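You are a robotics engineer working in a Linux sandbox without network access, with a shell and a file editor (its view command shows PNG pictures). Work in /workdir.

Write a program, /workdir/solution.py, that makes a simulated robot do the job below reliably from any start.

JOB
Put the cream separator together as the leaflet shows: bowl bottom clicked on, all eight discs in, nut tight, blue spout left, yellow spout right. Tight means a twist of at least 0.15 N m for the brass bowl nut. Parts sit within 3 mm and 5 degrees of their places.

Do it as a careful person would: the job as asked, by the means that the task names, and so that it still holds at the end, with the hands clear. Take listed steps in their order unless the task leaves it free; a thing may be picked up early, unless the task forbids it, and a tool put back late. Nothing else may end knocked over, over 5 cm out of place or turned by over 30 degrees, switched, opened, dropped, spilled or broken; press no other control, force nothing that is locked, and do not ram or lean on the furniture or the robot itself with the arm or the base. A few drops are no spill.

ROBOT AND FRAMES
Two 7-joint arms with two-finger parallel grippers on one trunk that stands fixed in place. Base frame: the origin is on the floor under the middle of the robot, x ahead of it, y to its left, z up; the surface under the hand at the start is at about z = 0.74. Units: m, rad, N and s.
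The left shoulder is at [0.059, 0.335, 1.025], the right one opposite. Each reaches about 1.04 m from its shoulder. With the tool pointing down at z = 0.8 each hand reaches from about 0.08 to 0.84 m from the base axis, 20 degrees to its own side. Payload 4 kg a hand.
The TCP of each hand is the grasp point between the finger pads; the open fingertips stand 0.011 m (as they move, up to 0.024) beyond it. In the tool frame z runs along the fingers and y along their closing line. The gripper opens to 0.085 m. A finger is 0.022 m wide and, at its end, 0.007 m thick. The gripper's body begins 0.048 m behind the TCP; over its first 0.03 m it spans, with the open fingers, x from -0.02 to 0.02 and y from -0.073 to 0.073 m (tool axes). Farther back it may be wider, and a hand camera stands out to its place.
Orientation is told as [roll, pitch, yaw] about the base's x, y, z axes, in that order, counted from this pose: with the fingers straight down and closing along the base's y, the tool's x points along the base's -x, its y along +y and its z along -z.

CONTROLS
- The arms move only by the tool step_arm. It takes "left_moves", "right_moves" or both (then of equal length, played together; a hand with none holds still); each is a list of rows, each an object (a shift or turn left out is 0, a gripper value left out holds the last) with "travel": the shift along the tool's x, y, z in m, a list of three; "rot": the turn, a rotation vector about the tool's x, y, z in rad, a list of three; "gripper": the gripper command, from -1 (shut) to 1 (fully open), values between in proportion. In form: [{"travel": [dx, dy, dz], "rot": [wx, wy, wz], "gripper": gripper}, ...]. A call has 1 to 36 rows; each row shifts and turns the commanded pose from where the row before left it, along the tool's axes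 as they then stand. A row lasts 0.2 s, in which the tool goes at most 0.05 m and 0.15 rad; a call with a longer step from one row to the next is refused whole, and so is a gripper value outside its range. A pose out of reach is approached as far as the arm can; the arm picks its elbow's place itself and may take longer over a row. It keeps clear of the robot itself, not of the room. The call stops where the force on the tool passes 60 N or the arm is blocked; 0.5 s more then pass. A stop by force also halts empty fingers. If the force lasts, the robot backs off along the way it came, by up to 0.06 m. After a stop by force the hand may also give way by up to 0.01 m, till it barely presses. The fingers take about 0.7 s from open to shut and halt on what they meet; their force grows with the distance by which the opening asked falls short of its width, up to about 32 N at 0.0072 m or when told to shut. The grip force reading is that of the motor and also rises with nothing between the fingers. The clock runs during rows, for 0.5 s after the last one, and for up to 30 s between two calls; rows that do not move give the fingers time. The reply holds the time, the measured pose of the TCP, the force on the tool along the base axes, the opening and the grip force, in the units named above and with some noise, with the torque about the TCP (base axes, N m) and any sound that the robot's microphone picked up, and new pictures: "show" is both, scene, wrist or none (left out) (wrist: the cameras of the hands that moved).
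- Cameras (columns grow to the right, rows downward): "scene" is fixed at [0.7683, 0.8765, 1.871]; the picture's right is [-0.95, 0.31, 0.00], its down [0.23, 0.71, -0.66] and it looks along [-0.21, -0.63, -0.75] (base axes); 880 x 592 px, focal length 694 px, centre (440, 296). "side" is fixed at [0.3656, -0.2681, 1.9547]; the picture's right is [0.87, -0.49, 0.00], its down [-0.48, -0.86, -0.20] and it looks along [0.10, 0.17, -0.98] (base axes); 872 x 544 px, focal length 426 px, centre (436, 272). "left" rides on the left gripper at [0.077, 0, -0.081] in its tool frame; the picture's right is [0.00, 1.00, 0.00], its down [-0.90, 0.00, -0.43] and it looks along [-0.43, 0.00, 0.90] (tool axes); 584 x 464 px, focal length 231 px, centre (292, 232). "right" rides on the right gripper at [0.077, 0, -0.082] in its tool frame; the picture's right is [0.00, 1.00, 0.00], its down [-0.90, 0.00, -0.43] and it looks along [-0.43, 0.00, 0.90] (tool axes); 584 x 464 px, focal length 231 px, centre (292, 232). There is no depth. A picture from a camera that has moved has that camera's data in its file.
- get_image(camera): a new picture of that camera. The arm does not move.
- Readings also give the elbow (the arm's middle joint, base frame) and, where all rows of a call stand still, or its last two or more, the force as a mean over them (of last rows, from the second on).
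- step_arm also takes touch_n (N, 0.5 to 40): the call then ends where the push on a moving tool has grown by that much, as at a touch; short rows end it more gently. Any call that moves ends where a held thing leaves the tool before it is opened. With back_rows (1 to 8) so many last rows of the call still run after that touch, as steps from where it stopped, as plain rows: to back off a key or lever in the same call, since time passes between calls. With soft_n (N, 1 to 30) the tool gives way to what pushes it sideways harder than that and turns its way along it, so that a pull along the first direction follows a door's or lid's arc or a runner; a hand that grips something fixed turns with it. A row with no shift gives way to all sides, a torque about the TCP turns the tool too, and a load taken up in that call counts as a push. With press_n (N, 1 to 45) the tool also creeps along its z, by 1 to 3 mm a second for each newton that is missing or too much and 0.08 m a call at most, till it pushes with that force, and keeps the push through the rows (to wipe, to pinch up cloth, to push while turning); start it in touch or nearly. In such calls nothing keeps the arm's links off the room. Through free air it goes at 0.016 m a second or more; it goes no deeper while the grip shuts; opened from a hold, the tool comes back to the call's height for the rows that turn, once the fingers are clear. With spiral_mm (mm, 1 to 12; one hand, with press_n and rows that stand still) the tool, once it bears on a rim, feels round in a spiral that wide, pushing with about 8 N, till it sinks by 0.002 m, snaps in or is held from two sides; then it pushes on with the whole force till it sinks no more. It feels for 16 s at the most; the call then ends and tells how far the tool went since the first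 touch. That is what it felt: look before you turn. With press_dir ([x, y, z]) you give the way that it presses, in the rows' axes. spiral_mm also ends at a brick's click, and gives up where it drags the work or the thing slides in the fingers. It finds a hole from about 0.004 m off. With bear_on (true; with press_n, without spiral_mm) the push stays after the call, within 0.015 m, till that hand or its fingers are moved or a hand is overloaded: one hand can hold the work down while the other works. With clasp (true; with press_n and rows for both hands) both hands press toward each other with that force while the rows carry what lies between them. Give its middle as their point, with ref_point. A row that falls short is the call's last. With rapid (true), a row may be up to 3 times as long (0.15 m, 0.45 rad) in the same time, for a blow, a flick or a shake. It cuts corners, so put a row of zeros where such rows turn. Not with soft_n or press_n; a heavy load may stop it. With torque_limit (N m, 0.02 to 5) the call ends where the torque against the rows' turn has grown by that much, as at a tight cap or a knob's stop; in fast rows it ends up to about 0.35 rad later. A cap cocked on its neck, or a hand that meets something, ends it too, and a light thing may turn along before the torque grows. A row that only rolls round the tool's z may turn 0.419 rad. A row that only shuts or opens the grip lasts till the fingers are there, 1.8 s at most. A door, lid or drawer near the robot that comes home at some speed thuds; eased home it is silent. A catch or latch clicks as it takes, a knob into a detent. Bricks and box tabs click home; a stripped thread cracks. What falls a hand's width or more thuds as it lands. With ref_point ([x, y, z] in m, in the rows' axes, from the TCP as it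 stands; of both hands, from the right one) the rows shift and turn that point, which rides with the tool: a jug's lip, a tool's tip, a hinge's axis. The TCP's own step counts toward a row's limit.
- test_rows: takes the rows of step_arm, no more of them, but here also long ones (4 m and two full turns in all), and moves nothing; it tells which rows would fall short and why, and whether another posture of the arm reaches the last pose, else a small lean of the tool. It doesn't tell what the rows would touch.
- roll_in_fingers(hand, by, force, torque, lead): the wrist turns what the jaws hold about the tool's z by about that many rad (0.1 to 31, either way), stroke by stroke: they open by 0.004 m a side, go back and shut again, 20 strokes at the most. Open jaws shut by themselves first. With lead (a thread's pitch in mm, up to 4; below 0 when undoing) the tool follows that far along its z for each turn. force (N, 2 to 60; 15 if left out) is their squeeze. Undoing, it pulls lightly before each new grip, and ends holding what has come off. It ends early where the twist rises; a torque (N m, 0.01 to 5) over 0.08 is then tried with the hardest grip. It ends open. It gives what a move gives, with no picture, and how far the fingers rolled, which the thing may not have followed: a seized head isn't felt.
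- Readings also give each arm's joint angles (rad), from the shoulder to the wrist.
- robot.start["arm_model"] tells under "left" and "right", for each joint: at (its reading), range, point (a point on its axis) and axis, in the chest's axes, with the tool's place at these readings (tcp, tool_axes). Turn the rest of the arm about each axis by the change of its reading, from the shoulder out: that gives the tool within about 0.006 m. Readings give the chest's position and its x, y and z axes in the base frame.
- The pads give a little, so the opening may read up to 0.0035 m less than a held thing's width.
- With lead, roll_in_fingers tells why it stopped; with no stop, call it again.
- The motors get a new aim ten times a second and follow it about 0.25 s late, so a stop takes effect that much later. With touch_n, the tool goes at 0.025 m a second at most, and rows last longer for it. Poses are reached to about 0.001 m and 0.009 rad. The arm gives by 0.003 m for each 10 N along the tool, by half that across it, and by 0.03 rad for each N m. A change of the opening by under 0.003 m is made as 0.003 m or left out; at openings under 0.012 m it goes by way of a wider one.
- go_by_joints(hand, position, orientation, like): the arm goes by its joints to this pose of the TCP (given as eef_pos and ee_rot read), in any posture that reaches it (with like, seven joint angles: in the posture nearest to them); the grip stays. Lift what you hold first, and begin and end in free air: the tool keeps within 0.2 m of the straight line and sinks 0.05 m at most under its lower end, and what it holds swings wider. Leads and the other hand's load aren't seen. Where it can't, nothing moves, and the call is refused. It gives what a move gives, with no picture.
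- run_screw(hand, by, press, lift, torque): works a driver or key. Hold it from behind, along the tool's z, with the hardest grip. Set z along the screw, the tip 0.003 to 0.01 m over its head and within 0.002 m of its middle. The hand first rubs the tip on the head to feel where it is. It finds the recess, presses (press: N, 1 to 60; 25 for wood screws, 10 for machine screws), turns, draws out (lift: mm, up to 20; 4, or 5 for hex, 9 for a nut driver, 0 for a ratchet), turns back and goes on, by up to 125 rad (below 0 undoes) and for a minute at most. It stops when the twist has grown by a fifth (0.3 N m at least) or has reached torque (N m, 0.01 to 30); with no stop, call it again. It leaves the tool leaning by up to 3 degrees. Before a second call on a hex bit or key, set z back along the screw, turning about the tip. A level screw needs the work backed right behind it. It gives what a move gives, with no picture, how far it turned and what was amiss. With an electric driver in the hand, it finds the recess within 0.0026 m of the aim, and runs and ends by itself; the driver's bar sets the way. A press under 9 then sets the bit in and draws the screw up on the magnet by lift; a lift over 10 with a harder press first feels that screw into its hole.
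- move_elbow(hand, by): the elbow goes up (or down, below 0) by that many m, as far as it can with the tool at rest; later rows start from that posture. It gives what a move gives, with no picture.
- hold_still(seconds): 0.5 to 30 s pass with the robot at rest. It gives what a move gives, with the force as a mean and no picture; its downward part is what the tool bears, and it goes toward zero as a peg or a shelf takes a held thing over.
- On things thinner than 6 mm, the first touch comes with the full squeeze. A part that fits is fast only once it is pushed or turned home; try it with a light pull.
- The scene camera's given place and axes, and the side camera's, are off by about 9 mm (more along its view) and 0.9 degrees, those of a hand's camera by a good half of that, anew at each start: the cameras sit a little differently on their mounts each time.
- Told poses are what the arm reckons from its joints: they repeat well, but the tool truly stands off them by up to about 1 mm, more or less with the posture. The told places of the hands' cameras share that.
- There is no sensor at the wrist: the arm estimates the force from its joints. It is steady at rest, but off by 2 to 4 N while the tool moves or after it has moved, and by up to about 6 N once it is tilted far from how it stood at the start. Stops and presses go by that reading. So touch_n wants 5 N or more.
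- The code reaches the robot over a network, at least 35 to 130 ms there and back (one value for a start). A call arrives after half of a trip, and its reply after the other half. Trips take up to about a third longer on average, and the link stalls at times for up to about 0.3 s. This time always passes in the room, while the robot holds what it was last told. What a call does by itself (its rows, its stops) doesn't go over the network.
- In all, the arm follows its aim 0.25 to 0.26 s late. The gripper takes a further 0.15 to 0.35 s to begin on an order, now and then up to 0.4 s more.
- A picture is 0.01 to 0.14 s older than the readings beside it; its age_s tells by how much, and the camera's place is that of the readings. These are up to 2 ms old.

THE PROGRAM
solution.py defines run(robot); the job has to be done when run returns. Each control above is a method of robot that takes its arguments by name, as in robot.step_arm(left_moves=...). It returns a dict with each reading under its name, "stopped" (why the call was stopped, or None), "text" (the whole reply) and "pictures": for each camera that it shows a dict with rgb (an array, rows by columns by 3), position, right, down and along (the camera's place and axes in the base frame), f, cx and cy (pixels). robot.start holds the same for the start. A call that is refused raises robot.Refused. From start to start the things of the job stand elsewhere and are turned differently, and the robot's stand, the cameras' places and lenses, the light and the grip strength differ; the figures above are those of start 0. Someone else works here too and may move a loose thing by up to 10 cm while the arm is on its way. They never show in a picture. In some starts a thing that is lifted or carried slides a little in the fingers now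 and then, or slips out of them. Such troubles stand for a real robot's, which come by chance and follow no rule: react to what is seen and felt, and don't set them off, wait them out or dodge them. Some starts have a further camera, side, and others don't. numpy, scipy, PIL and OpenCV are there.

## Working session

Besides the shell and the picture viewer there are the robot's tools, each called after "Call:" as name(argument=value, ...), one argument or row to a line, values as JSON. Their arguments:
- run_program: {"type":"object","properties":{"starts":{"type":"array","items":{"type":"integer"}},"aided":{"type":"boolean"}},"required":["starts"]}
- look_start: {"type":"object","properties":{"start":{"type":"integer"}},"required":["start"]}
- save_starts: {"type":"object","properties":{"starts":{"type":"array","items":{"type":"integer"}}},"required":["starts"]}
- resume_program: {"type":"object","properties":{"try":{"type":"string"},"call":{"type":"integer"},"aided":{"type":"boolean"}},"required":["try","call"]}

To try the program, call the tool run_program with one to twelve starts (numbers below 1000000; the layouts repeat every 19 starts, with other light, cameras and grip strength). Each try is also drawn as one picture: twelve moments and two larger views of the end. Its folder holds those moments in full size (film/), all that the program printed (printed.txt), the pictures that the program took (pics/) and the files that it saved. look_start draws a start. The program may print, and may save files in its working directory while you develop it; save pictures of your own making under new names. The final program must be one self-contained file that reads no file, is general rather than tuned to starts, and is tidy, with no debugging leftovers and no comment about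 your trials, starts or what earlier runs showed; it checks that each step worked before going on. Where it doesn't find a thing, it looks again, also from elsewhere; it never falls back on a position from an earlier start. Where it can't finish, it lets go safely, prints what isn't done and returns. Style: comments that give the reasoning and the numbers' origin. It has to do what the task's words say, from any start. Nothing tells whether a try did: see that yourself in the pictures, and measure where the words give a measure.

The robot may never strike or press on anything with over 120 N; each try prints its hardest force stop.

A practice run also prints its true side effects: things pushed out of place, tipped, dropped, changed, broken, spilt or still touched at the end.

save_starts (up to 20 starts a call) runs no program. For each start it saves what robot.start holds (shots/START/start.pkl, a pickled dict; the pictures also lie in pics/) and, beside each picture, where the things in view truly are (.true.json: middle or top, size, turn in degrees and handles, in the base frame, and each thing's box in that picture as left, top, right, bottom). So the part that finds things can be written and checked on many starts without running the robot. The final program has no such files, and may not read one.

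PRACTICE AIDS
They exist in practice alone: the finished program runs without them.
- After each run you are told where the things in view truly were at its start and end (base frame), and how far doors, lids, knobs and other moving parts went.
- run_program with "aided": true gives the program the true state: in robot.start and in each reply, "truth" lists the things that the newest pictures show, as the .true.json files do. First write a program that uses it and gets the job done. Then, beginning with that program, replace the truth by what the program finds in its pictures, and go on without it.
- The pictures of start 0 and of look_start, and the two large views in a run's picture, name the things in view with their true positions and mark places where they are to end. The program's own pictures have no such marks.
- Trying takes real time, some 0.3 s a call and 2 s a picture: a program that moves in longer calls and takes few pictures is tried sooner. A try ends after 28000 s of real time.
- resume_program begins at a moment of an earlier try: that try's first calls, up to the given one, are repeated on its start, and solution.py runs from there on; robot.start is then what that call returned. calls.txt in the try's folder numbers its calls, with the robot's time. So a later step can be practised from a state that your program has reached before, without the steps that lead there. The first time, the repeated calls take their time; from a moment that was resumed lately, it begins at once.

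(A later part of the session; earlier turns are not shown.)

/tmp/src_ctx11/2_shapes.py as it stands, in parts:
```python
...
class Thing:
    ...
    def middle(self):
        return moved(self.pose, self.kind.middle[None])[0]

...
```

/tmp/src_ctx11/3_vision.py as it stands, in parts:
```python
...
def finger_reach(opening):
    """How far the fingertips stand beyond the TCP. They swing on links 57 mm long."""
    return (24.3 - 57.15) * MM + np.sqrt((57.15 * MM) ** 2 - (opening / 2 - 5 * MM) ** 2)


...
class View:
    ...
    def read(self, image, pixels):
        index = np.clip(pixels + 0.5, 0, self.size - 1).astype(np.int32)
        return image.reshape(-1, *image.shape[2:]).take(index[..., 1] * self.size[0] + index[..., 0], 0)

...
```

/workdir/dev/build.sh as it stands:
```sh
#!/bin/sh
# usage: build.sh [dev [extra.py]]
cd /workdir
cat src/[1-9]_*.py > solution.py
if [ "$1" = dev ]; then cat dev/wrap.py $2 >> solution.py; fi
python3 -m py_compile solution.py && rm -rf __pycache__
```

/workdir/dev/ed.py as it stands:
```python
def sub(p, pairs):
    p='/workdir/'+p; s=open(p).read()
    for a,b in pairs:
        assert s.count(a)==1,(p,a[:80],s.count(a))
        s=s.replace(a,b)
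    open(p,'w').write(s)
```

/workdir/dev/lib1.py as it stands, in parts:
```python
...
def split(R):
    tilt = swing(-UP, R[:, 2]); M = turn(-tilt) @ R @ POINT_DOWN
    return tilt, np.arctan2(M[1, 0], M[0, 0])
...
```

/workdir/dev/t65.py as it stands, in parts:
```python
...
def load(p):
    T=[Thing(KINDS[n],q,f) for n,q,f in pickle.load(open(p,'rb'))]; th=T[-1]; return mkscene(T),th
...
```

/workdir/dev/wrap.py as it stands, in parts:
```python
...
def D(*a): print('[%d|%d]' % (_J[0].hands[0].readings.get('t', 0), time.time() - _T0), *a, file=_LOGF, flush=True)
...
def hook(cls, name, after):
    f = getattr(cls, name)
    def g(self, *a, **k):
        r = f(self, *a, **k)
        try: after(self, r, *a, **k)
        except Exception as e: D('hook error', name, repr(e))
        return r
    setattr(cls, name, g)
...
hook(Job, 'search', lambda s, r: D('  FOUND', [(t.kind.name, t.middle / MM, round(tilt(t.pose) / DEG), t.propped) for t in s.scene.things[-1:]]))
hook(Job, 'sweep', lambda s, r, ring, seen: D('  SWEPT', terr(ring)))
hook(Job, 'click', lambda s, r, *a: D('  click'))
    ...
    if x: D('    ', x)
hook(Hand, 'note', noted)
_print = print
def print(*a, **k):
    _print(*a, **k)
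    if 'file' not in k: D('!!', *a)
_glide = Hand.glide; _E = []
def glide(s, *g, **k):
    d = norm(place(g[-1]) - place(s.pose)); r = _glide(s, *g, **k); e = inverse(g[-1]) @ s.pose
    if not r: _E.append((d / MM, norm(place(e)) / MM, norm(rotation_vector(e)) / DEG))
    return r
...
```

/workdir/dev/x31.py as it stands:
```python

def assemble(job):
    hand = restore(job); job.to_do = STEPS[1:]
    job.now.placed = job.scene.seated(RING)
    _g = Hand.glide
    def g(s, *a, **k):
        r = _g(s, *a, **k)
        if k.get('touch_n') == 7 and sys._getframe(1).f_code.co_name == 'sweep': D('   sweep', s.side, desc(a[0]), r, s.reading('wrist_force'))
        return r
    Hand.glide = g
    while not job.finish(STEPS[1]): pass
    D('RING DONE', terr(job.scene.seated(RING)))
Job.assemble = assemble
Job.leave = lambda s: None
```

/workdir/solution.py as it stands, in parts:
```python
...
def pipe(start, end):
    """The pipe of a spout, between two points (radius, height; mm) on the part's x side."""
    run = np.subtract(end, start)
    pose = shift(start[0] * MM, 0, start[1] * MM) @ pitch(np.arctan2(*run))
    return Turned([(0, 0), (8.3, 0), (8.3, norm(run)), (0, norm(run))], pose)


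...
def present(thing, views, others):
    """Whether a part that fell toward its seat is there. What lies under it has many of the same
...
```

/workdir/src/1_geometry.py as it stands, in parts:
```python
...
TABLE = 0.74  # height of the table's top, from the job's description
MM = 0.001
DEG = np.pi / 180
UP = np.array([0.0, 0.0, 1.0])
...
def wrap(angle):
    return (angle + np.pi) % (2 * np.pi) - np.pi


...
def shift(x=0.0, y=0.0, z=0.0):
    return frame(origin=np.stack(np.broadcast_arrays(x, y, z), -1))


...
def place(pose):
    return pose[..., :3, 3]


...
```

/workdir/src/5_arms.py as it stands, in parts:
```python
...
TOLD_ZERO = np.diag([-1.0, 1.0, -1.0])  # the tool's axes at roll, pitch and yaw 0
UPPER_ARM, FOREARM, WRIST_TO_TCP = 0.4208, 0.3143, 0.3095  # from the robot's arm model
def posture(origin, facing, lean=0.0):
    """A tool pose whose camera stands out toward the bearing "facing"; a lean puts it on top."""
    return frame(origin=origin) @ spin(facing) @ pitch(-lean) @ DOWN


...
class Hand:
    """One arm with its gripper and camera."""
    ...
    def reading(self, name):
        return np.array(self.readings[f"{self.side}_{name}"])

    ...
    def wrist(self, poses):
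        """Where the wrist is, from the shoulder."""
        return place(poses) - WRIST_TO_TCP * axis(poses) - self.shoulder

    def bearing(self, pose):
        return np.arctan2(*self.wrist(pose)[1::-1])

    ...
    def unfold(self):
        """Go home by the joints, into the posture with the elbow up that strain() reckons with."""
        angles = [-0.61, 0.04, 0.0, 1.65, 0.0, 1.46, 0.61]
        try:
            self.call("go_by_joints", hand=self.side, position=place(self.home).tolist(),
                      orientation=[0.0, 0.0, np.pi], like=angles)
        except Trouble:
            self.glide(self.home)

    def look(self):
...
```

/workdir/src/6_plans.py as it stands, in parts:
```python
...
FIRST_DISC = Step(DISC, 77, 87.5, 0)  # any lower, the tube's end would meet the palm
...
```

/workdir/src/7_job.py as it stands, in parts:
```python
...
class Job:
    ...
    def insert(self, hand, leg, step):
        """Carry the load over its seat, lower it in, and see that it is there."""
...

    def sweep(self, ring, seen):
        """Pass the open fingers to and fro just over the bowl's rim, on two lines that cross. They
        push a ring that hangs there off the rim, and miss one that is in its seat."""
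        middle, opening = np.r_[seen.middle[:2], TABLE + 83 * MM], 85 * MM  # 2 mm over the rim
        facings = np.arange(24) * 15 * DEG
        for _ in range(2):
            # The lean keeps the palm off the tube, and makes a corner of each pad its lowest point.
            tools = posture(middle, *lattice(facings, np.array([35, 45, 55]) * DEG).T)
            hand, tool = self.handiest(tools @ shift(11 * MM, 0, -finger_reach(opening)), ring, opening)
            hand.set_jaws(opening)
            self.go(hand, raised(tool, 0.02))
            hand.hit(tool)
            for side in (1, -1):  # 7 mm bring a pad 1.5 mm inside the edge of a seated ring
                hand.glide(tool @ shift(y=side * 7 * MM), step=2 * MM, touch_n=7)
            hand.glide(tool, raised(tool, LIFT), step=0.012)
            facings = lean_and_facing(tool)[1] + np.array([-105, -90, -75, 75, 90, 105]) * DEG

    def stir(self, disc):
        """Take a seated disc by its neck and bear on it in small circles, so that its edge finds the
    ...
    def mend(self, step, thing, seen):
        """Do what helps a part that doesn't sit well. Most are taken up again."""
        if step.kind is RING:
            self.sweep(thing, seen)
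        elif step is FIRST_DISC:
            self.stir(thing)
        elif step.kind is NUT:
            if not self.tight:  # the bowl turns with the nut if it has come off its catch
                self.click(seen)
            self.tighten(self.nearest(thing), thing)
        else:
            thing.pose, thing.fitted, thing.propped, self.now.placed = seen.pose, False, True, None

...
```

View /tmp/o.png

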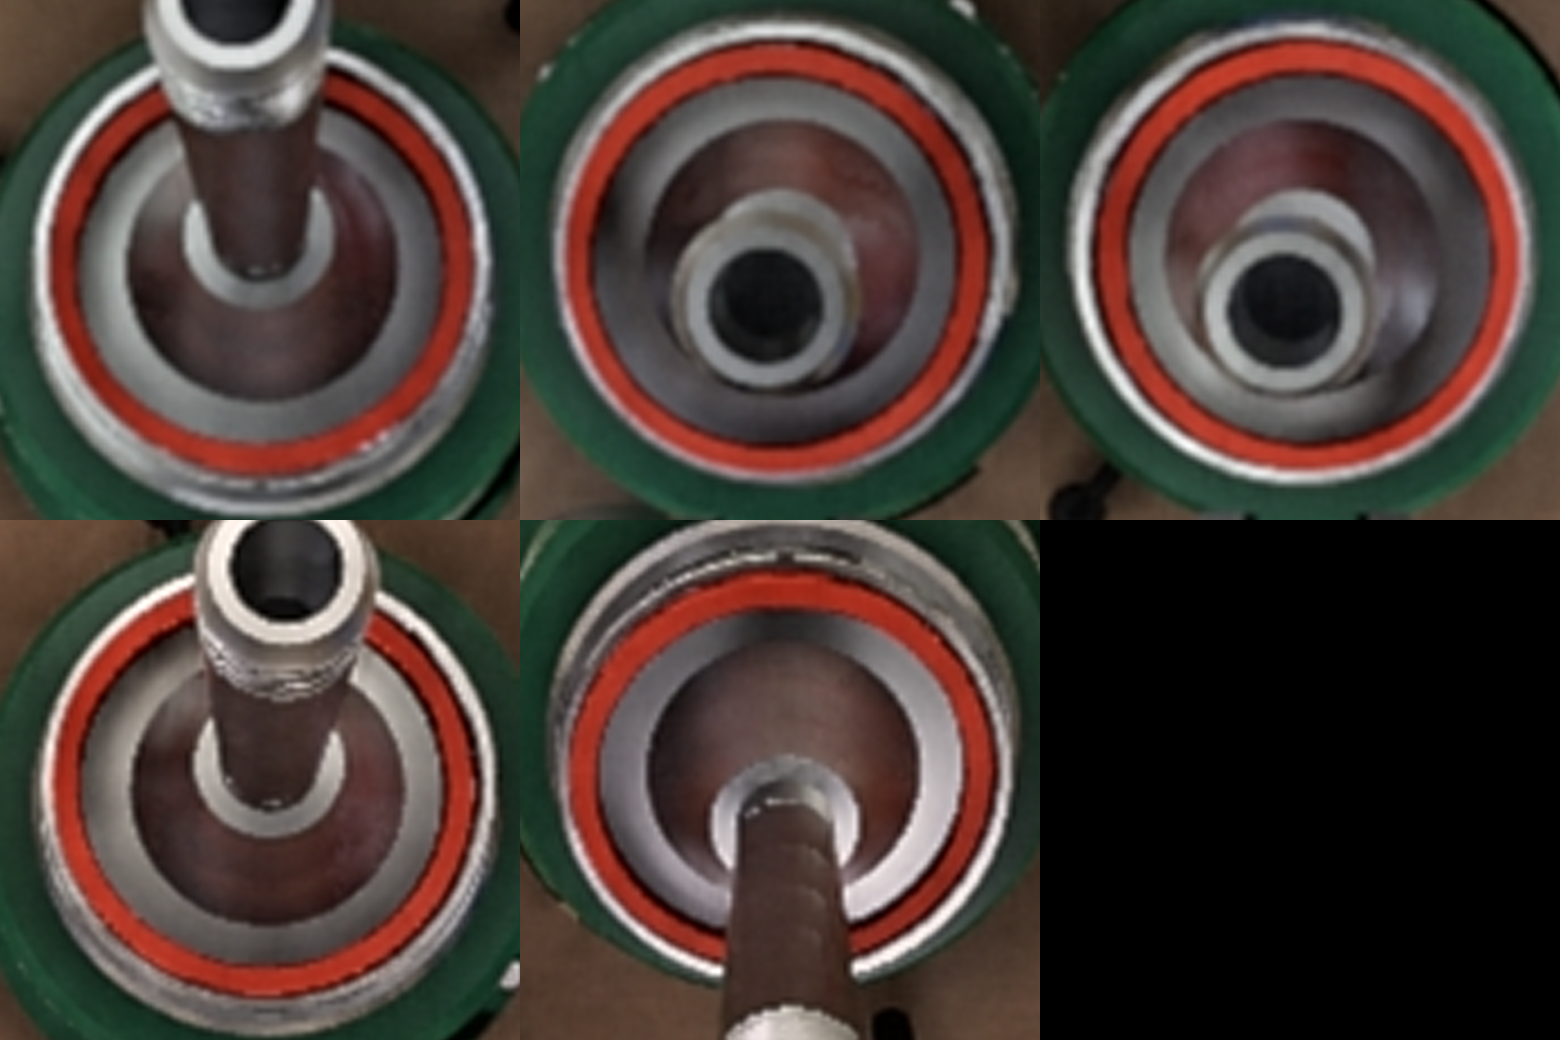

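```bash
cd /workdir; for d in runs/02[6-9]* runs/030*; do a=$(grep -c UNFOLD $d/dev.txt); b=$(grep UNFOLD $d/dev.txt | grep -vc "\[-0.[5-7] "); [ $a -gt 0 ] && echo -n "$(basename $d):$a/$b "; done; echo; grep -h UNFOLD runs/02[6-9]*/dev.txt runs/030*/dev.txt | grep -v "\[-0.[5-7] " | cut -d' ' -f4- | sort | uniq -c | sort -rn | head -12; sed -n 1,14p runs/031_start105/calls.txt; sed -n 110,122p runs/031_start105/calls.txt
```

```text
027_start66:5/3 028_start79:4/2 028_start80:1/1 028_start81:3/2 028_start82:8/7 028_start85:3/3 028_start86:5/4 028_start87:2/1 028_start88:1/1 028_start94:1/1 029_start101:8/6 029_start102:1/0 029_start103:2/2 030_start105:2/1 030_start107:3/3 030_start109:3/1 030_start110:4/3 030_start113:1/1 030_start115:3/1 
      5 UNFOLD left [-1.5  0.9 -2.1  1.6 -2.4 -1.9  2.7]
      4 UNFOLD left [-0.4  0.   0.2  1.6 -0.   1.5  0.6]
      2 UNFOLD right [-1.6  0.7 -1.9  1.6 -2.5 -1.7  2.9]
      2 UNFOLD right [-1.5  0.9 -2.1  1.6 -2.3 -1.9  2.7]
      2 UNFOLD right [-0.8  0.  -0.2  1.6  0.   1.5  0.6]
      2 UNFOLD right [-0.4  0.   0.2  1.6 -0.   1.5  0.6]
      2 UNFOLD right [ 1.3 -0.   2.   1.7  0.   1.5  0.6]
      2 UNFOLD left [-1.5  0.8 -2.   1.6 -2.4 -1.9  2.7]
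      2 UNFOLD left [-0.4  0.   0.2  1.7 -0.   1.5  0.6]
      1 UNFOLD right [-1.7  0.6 -1.8  1.6 -2.6 -1.6  3.1]
      1 UNFOLD right [-1.6  0.8 -2.   1.6 -2.4 -1.8  2.8]
      1 UNFOLD right [-1.6  0.7 -1.9  1.6 -2.5 -1.8  2.9]
1 10.1 s go_by_joints
2 15.7 s go_by_joints
3 17.3 s step_arm
4 17.4 s get_image
5 19.7 s step_arm
6 19.8 s get_image
7 22.1 s step_arm
8 22.2 s get_image
9 24.5 s step_arm
10 24.6 s get_image
11 26.6 s step_arm
12 26.8 s get_image
13 30.8 s step_arm
14 30.9 s get_image
110 221.1 s get_image
111 227.4 s step_arm
112 228.8 s step_arm
113 228.9 s test_rows
114 232.9 s step_arm
115 233.0 s get_image
116 236.3 s step_arm
117 237.6 s step_arm
118 237.8 s test_rows
119 237.9 s test_rows
120 238.0 s test_rows
121 238.1 s test_rows
122 238.3 s test_rows
```

```bash
cd /workdir; cat > /tmp/e6.py <<'EOF'
exec(open('/workdir/dev/ed.py').read())
sub('src/5_arms.py',[
('''        angles = [-0.61, 0.04, 0.0, 1.65, 0.0, 1.46, 0.61]
        try:
            self.call("go_by_joints", hand=self.side, position=place(self.home).tolist(),
                      orientation=[0.0, 0.0, np.pi], like=angles)
        except Trouble:
            self.glide(self.home)
''','''        ways = [(self.home, 1.46)]
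        if self.reading("joint angles")[5] < 0:  # a flipped wrist can turn back only where it is straight
            straight = posture(self.shoulder + self.wrist(self.home), self.bearing(self.home), 78 * DEG)
            ways.insert(0, (straight @ shift(z=WRIST_TO_TCP), 0.1))
        try:
            if len(ways) > 1:
                self.glide(self.home, ways[0][0])
            for pose, bend in ways:
                told = Rotation.from_matrix(pose[:3, :3] @ TOLD_ZERO).as_euler("xyz")
                self.call("go_by_joints", hand=self.side, position=place(pose).tolist(), orientation=told.tolist(),
                          like=[-0.61, 0.04, 0.0, 1.65, 0.0, bend, 0.61])
        except Trouble:
            self.glide(self.home)
''')])
sub('src/7_job.py',[
('''            for side in (1, -1):  # 7 mm bring a pad 1.5 mm inside the edge of a seated ring
                hand.glide(tool @ shift(y=side * 7 * MM), step=2 * MM, touch_n=7)
''','''            for side in (1, -1):  # 11 mm bring a pad over the inner edge of a seated ring
                hand.glide(tool @ shift(y=side * 11 * MM), step=2 * MM, touch_n=7)
'''),
('''        elif step is FIRST_DISC:
            self.stir(thing)
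''','''        elif step is FIRST_DISC:
            if self.now.remedies > 2:  # it may be the ring that hangs
                self.sweep(thing)
            self.stir(thing)
'''),
('''            self.sweep(thing, seen)
''','''            self.sweep(thing)
'''),
('''    def sweep(self, ring, seen):''','''    def sweep(self, thing):'''),
('''        middle, opening = np.r_[seen.middle[:2], TABLE + 83 * MM], 85 * MM  # 2 mm over the rim
''','''        middle, opening = place(self.scene.base.pose) + 83 * MM * UP, 85 * MM  # 2 mm over the rim
'''),
('''-finger_reach(opening)), ring, opening)''','''-finger_reach(opening)), thing, opening)'''),
])
sub('dev/wrap.py',[("lambda s, r, ring, seen: D('  SWEPT'","lambda s, r, ring: D('  SWEPT'"),
("hook(Hand, 'note', noted)","""hook(Hand, 'note', noted)
_call = Hand.call
def call(s, control, *a, **k):
    try: return _call(s, control, *a, **k)
    except Trouble as t: D('  REFUSED', str(t)[:260]); raise
Hand.call = call""")])
EOF
python /tmp/e6.py; python - <<'EOF'
import pickle,numpy as np
s=pickle.load(open('/workdir/shots/'+sorted(__import__('os').listdir('/workdir/shots'))[0]+'/start.pkl','rb'))
for side in ('left','right'): print([j['range'] for j in (s['arm_model'][side]['joints'] if isinstance(s['arm_model'][side],dict) and 'joints' in s['arm_model'][side] else [])] or s['arm_model'][side].keys())
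EOF
dev/build.sh dev "dev/x_state.py dev/x31.py"
```

```text
dict_keys(['at', 'range', 'point', 'axis', 'slides', 'tcp', 'tool_axes'])
dict_keys(['at', 'range', 'point', 'axis', 'slides', 'tcp', 'tool_axes'])
```

```bash
cd /workdir; cat > /tmp/e7.py <<'EOF'
exec(open('/workdir/dev/ed.py').read())
sub('src/7_job.py',[
('''                self.sweep(thing)
            self.stir''','''                self.sweep(thing, seen)
            self.stir'''),
('''            self.sweep(thing)
''','''            self.sweep(thing, seen)
'''),
('''    def sweep(self, thing):''','''    def sweep(self, thing, seen):'''),
('''place(self.scene.base.pose) + 83 * MM * UP, 85''','''np.r_[seen.middle[:2], TABLE + 83 * MM], 85'''),
])
sub('dev/wrap.py',[("lambda s, r, ring: D('  SWEPT'","lambda s, r, ring, seen: D('  SWEPT'")])
EOF
python /tmp/e7.py; python - <<'EOF'
import pickle,numpy as np,os
s=pickle.load(open('/workdir/shots/'+sorted(os.listdir('/workdir/shots'))[0]+'/start.pkl','rb'))
for side in ('left','right'): print(s['arm_model'][side]['range'])
EOF
dev/build.sh dev "dev/x_state.py dev/x31.py"
```

```text
[[-3.05433, 3.05433], [-2.19911, 2.19911], [-3.05433, 3.05433], [0.03491, 2.53073], [-3.05433, 3.05433], [-2.04204, 2.04204], [-3.05433, 3.05433]]
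[[-3.05433, 3.05433], [-2.19911, 2.19911], [-3.05433, 3.05433], [0.03491, 2.53073], [-3.05433, 3.05433], [-2.04204, 2.04204], [-3.05433, 3.05433]]
```

Call:
resume_program(
  try="030_start105",
  call=110,
  aided=true,
)

```text
start 105: the program ran to its end; ended at 295 s after 32 calls; force stops 0; side effects: none; picture: runs/033_start105/film.png
truly, at the start (base frame, m): red rubber ring middle [0.539, 0.54, 0.742], turned 115.0 degrees; separator disc middle [0.293, 0.143, 0.753], turned 0.0 degrees; separator disc middle [0.287, 0.265, 0.753], turned -91.0 degrees; separator disc middle [0.318, 0.375, 0.753], turned -111.0 degrees; separator disc middle [0.31, 0.52, 0.753], turned -11.0 degrees; separator disc middle [0.399, 0.131, 0.753], turned 23.0 degrees; separator disc middle [0.405, 0.288, 0.753], turned -90.0 degrees; separator disc middle [0.411, 0.391, 0.753], turned -92.0 degrees; separator disc middle [0.41, 0.493, 0.753], turned -86.0 degrees; white top disc middle [0.605, 0.331, 0.758], turned 177.0 degrees; separator bowl hood middle [0.489, 0.304, 0.784], turned -87.0 degrees; blue skim spout middle [0.34, -0.114, 0.786], turned -86.0 degrees; yellow cream spout middle [0.39, -0.332, 0.756], turned 11.0 degrees; white float chamber middle [0.578, -0.144, 0.76], turned -108.0 degrees; red float middle [0.707, -0.025, 0.75], turned 149.0 degrees; steel milk tank middle [0.636, -0.348, 0.773], turned 92.0 degrees
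truly, at the end (base frame, m): red rubber ring middle [0.488, 0.07, 0.817], turned 47.0 degrees; separator disc middle [0.293, 0.143, 0.753], turned 0.0 degrees; separator disc middle [0.287, 0.265, 0.753], turned -91.0 degrees; separator disc middle [0.318, 0.375, 0.753], turned -111.0 degrees; separator disc middle [0.31, 0.52, 0.753], turned -11.0 degrees; separator disc middle [0.399, 0.131, 0.753], turned 23.0 degrees; separator disc middle [0.405, 0.288, 0.753], turned -90.0 degrees; separator disc middle [0.411, 0.391, 0.753], turned -92.0 degrees; separator disc middle [0.41, 0.493, 0.753], turned -86.0 degrees; white top disc middle [0.605, 0.331, 0.758], turned 177.0 degrees; separator bowl hood middle [0.489, 0.304, 0.784], turned -87.0 degrees; blue skim spout middle [0.34, -0.114, 0.786], turned -86.0 degrees; yellow cream spout middle [0.39, -0.332, 0.756], turned 11.0 degrees; white float chamber middle [0.578, -0.144, 0.76], turned -108.0 degrees; red float middle [0.707, -0.025, 0.75], turned 149.0 degrees; steel milk tank middle [0.636, -0.348, 0.773], turned 92.0 degrees
The separator is put together.
```

```bash
cd /workdir; cat runs/033_start105/dev.txt | cut -c1-330
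```

```text
[244|51]   UNFOLD left [-0.6  0.   0.   1.6 -0.   1.5  0.6]
[248|59]   check1 0.82 v0 off [-0.4  0.6  1.5] axis [-0.4  0.6] tilt 0.6  seat err [ 0.1 -0.8 -3.5] tilt 0.0/6
[252|69]   check2 0.87 v1 off [-0.4  0.7  2.5] axis [-0.4  0.7] tilt 1.4  seat err [ 0.1 -0.8 -3.5] tilt 0.0/6
[264|96]    sweep left (0.477,0.070,0.838 f-75 l55) False [-0.9 -1.1  2.5]
[267|103]    sweep left (0.498,0.076,0.838 f-75 l55) False [-1.4 -0.8  1.7]
[284|137]    sweep right (0.486,0.060,0.838 f0 l55) False [-1.8  1.7  2.7]
[287|144]    sweep right (0.486,0.082,0.838 f0 l55) False [-1.5  1.1  2.8]
[289|147]   SWEPT err [ 0.1 -0.8 -3.5] tilt 0.0/6
[291|151]   check1 0.82 v2 off [-0.6 -0.4  0.6] axis [-0.6 -0.4] tilt 0.6  seat err [0.1 0.2 0.5] tilt 0.0/0
[295|159]   check2 0.87 v3 off [-0.3 -0.4  0.3] axis [-0.3 -0.4] tilt 0.9  seat err [0.1 0.2 0.5] tilt 0.0/0
[295|159] RING DONE err [0.1 0.2 0.5] tilt 0.0/0
[295|159] !! The separator is put together.
[295|159] END peak MB 134 cpu 2
```

```bash
cd /workdir; dev/build.sh dev; python - <<'EOF'
import ast,sys
src=''.join(open(f).read() for f in sorted(__import__('glob').glob('/workdir/src/[1-7]_*.py')))
print(max(len(l) for l in src.split('\n')), [l for l in src.split('\n') if len(l)>120])
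EOF
python -m pyflakes solution.py 2>&1 | head
```

```text
121 ['        onward = [choice for choice in product(hands, GRIPS[kind]) if np.isfinite(self.best_turn(*choice, self.seat)[0])]', '        return thing.kind is not PLUG or view.read(view.paints, view.project(points)[0])[:, PAINTS["table"]].mean() > 128']
python3.13: No module named pyflakes
```

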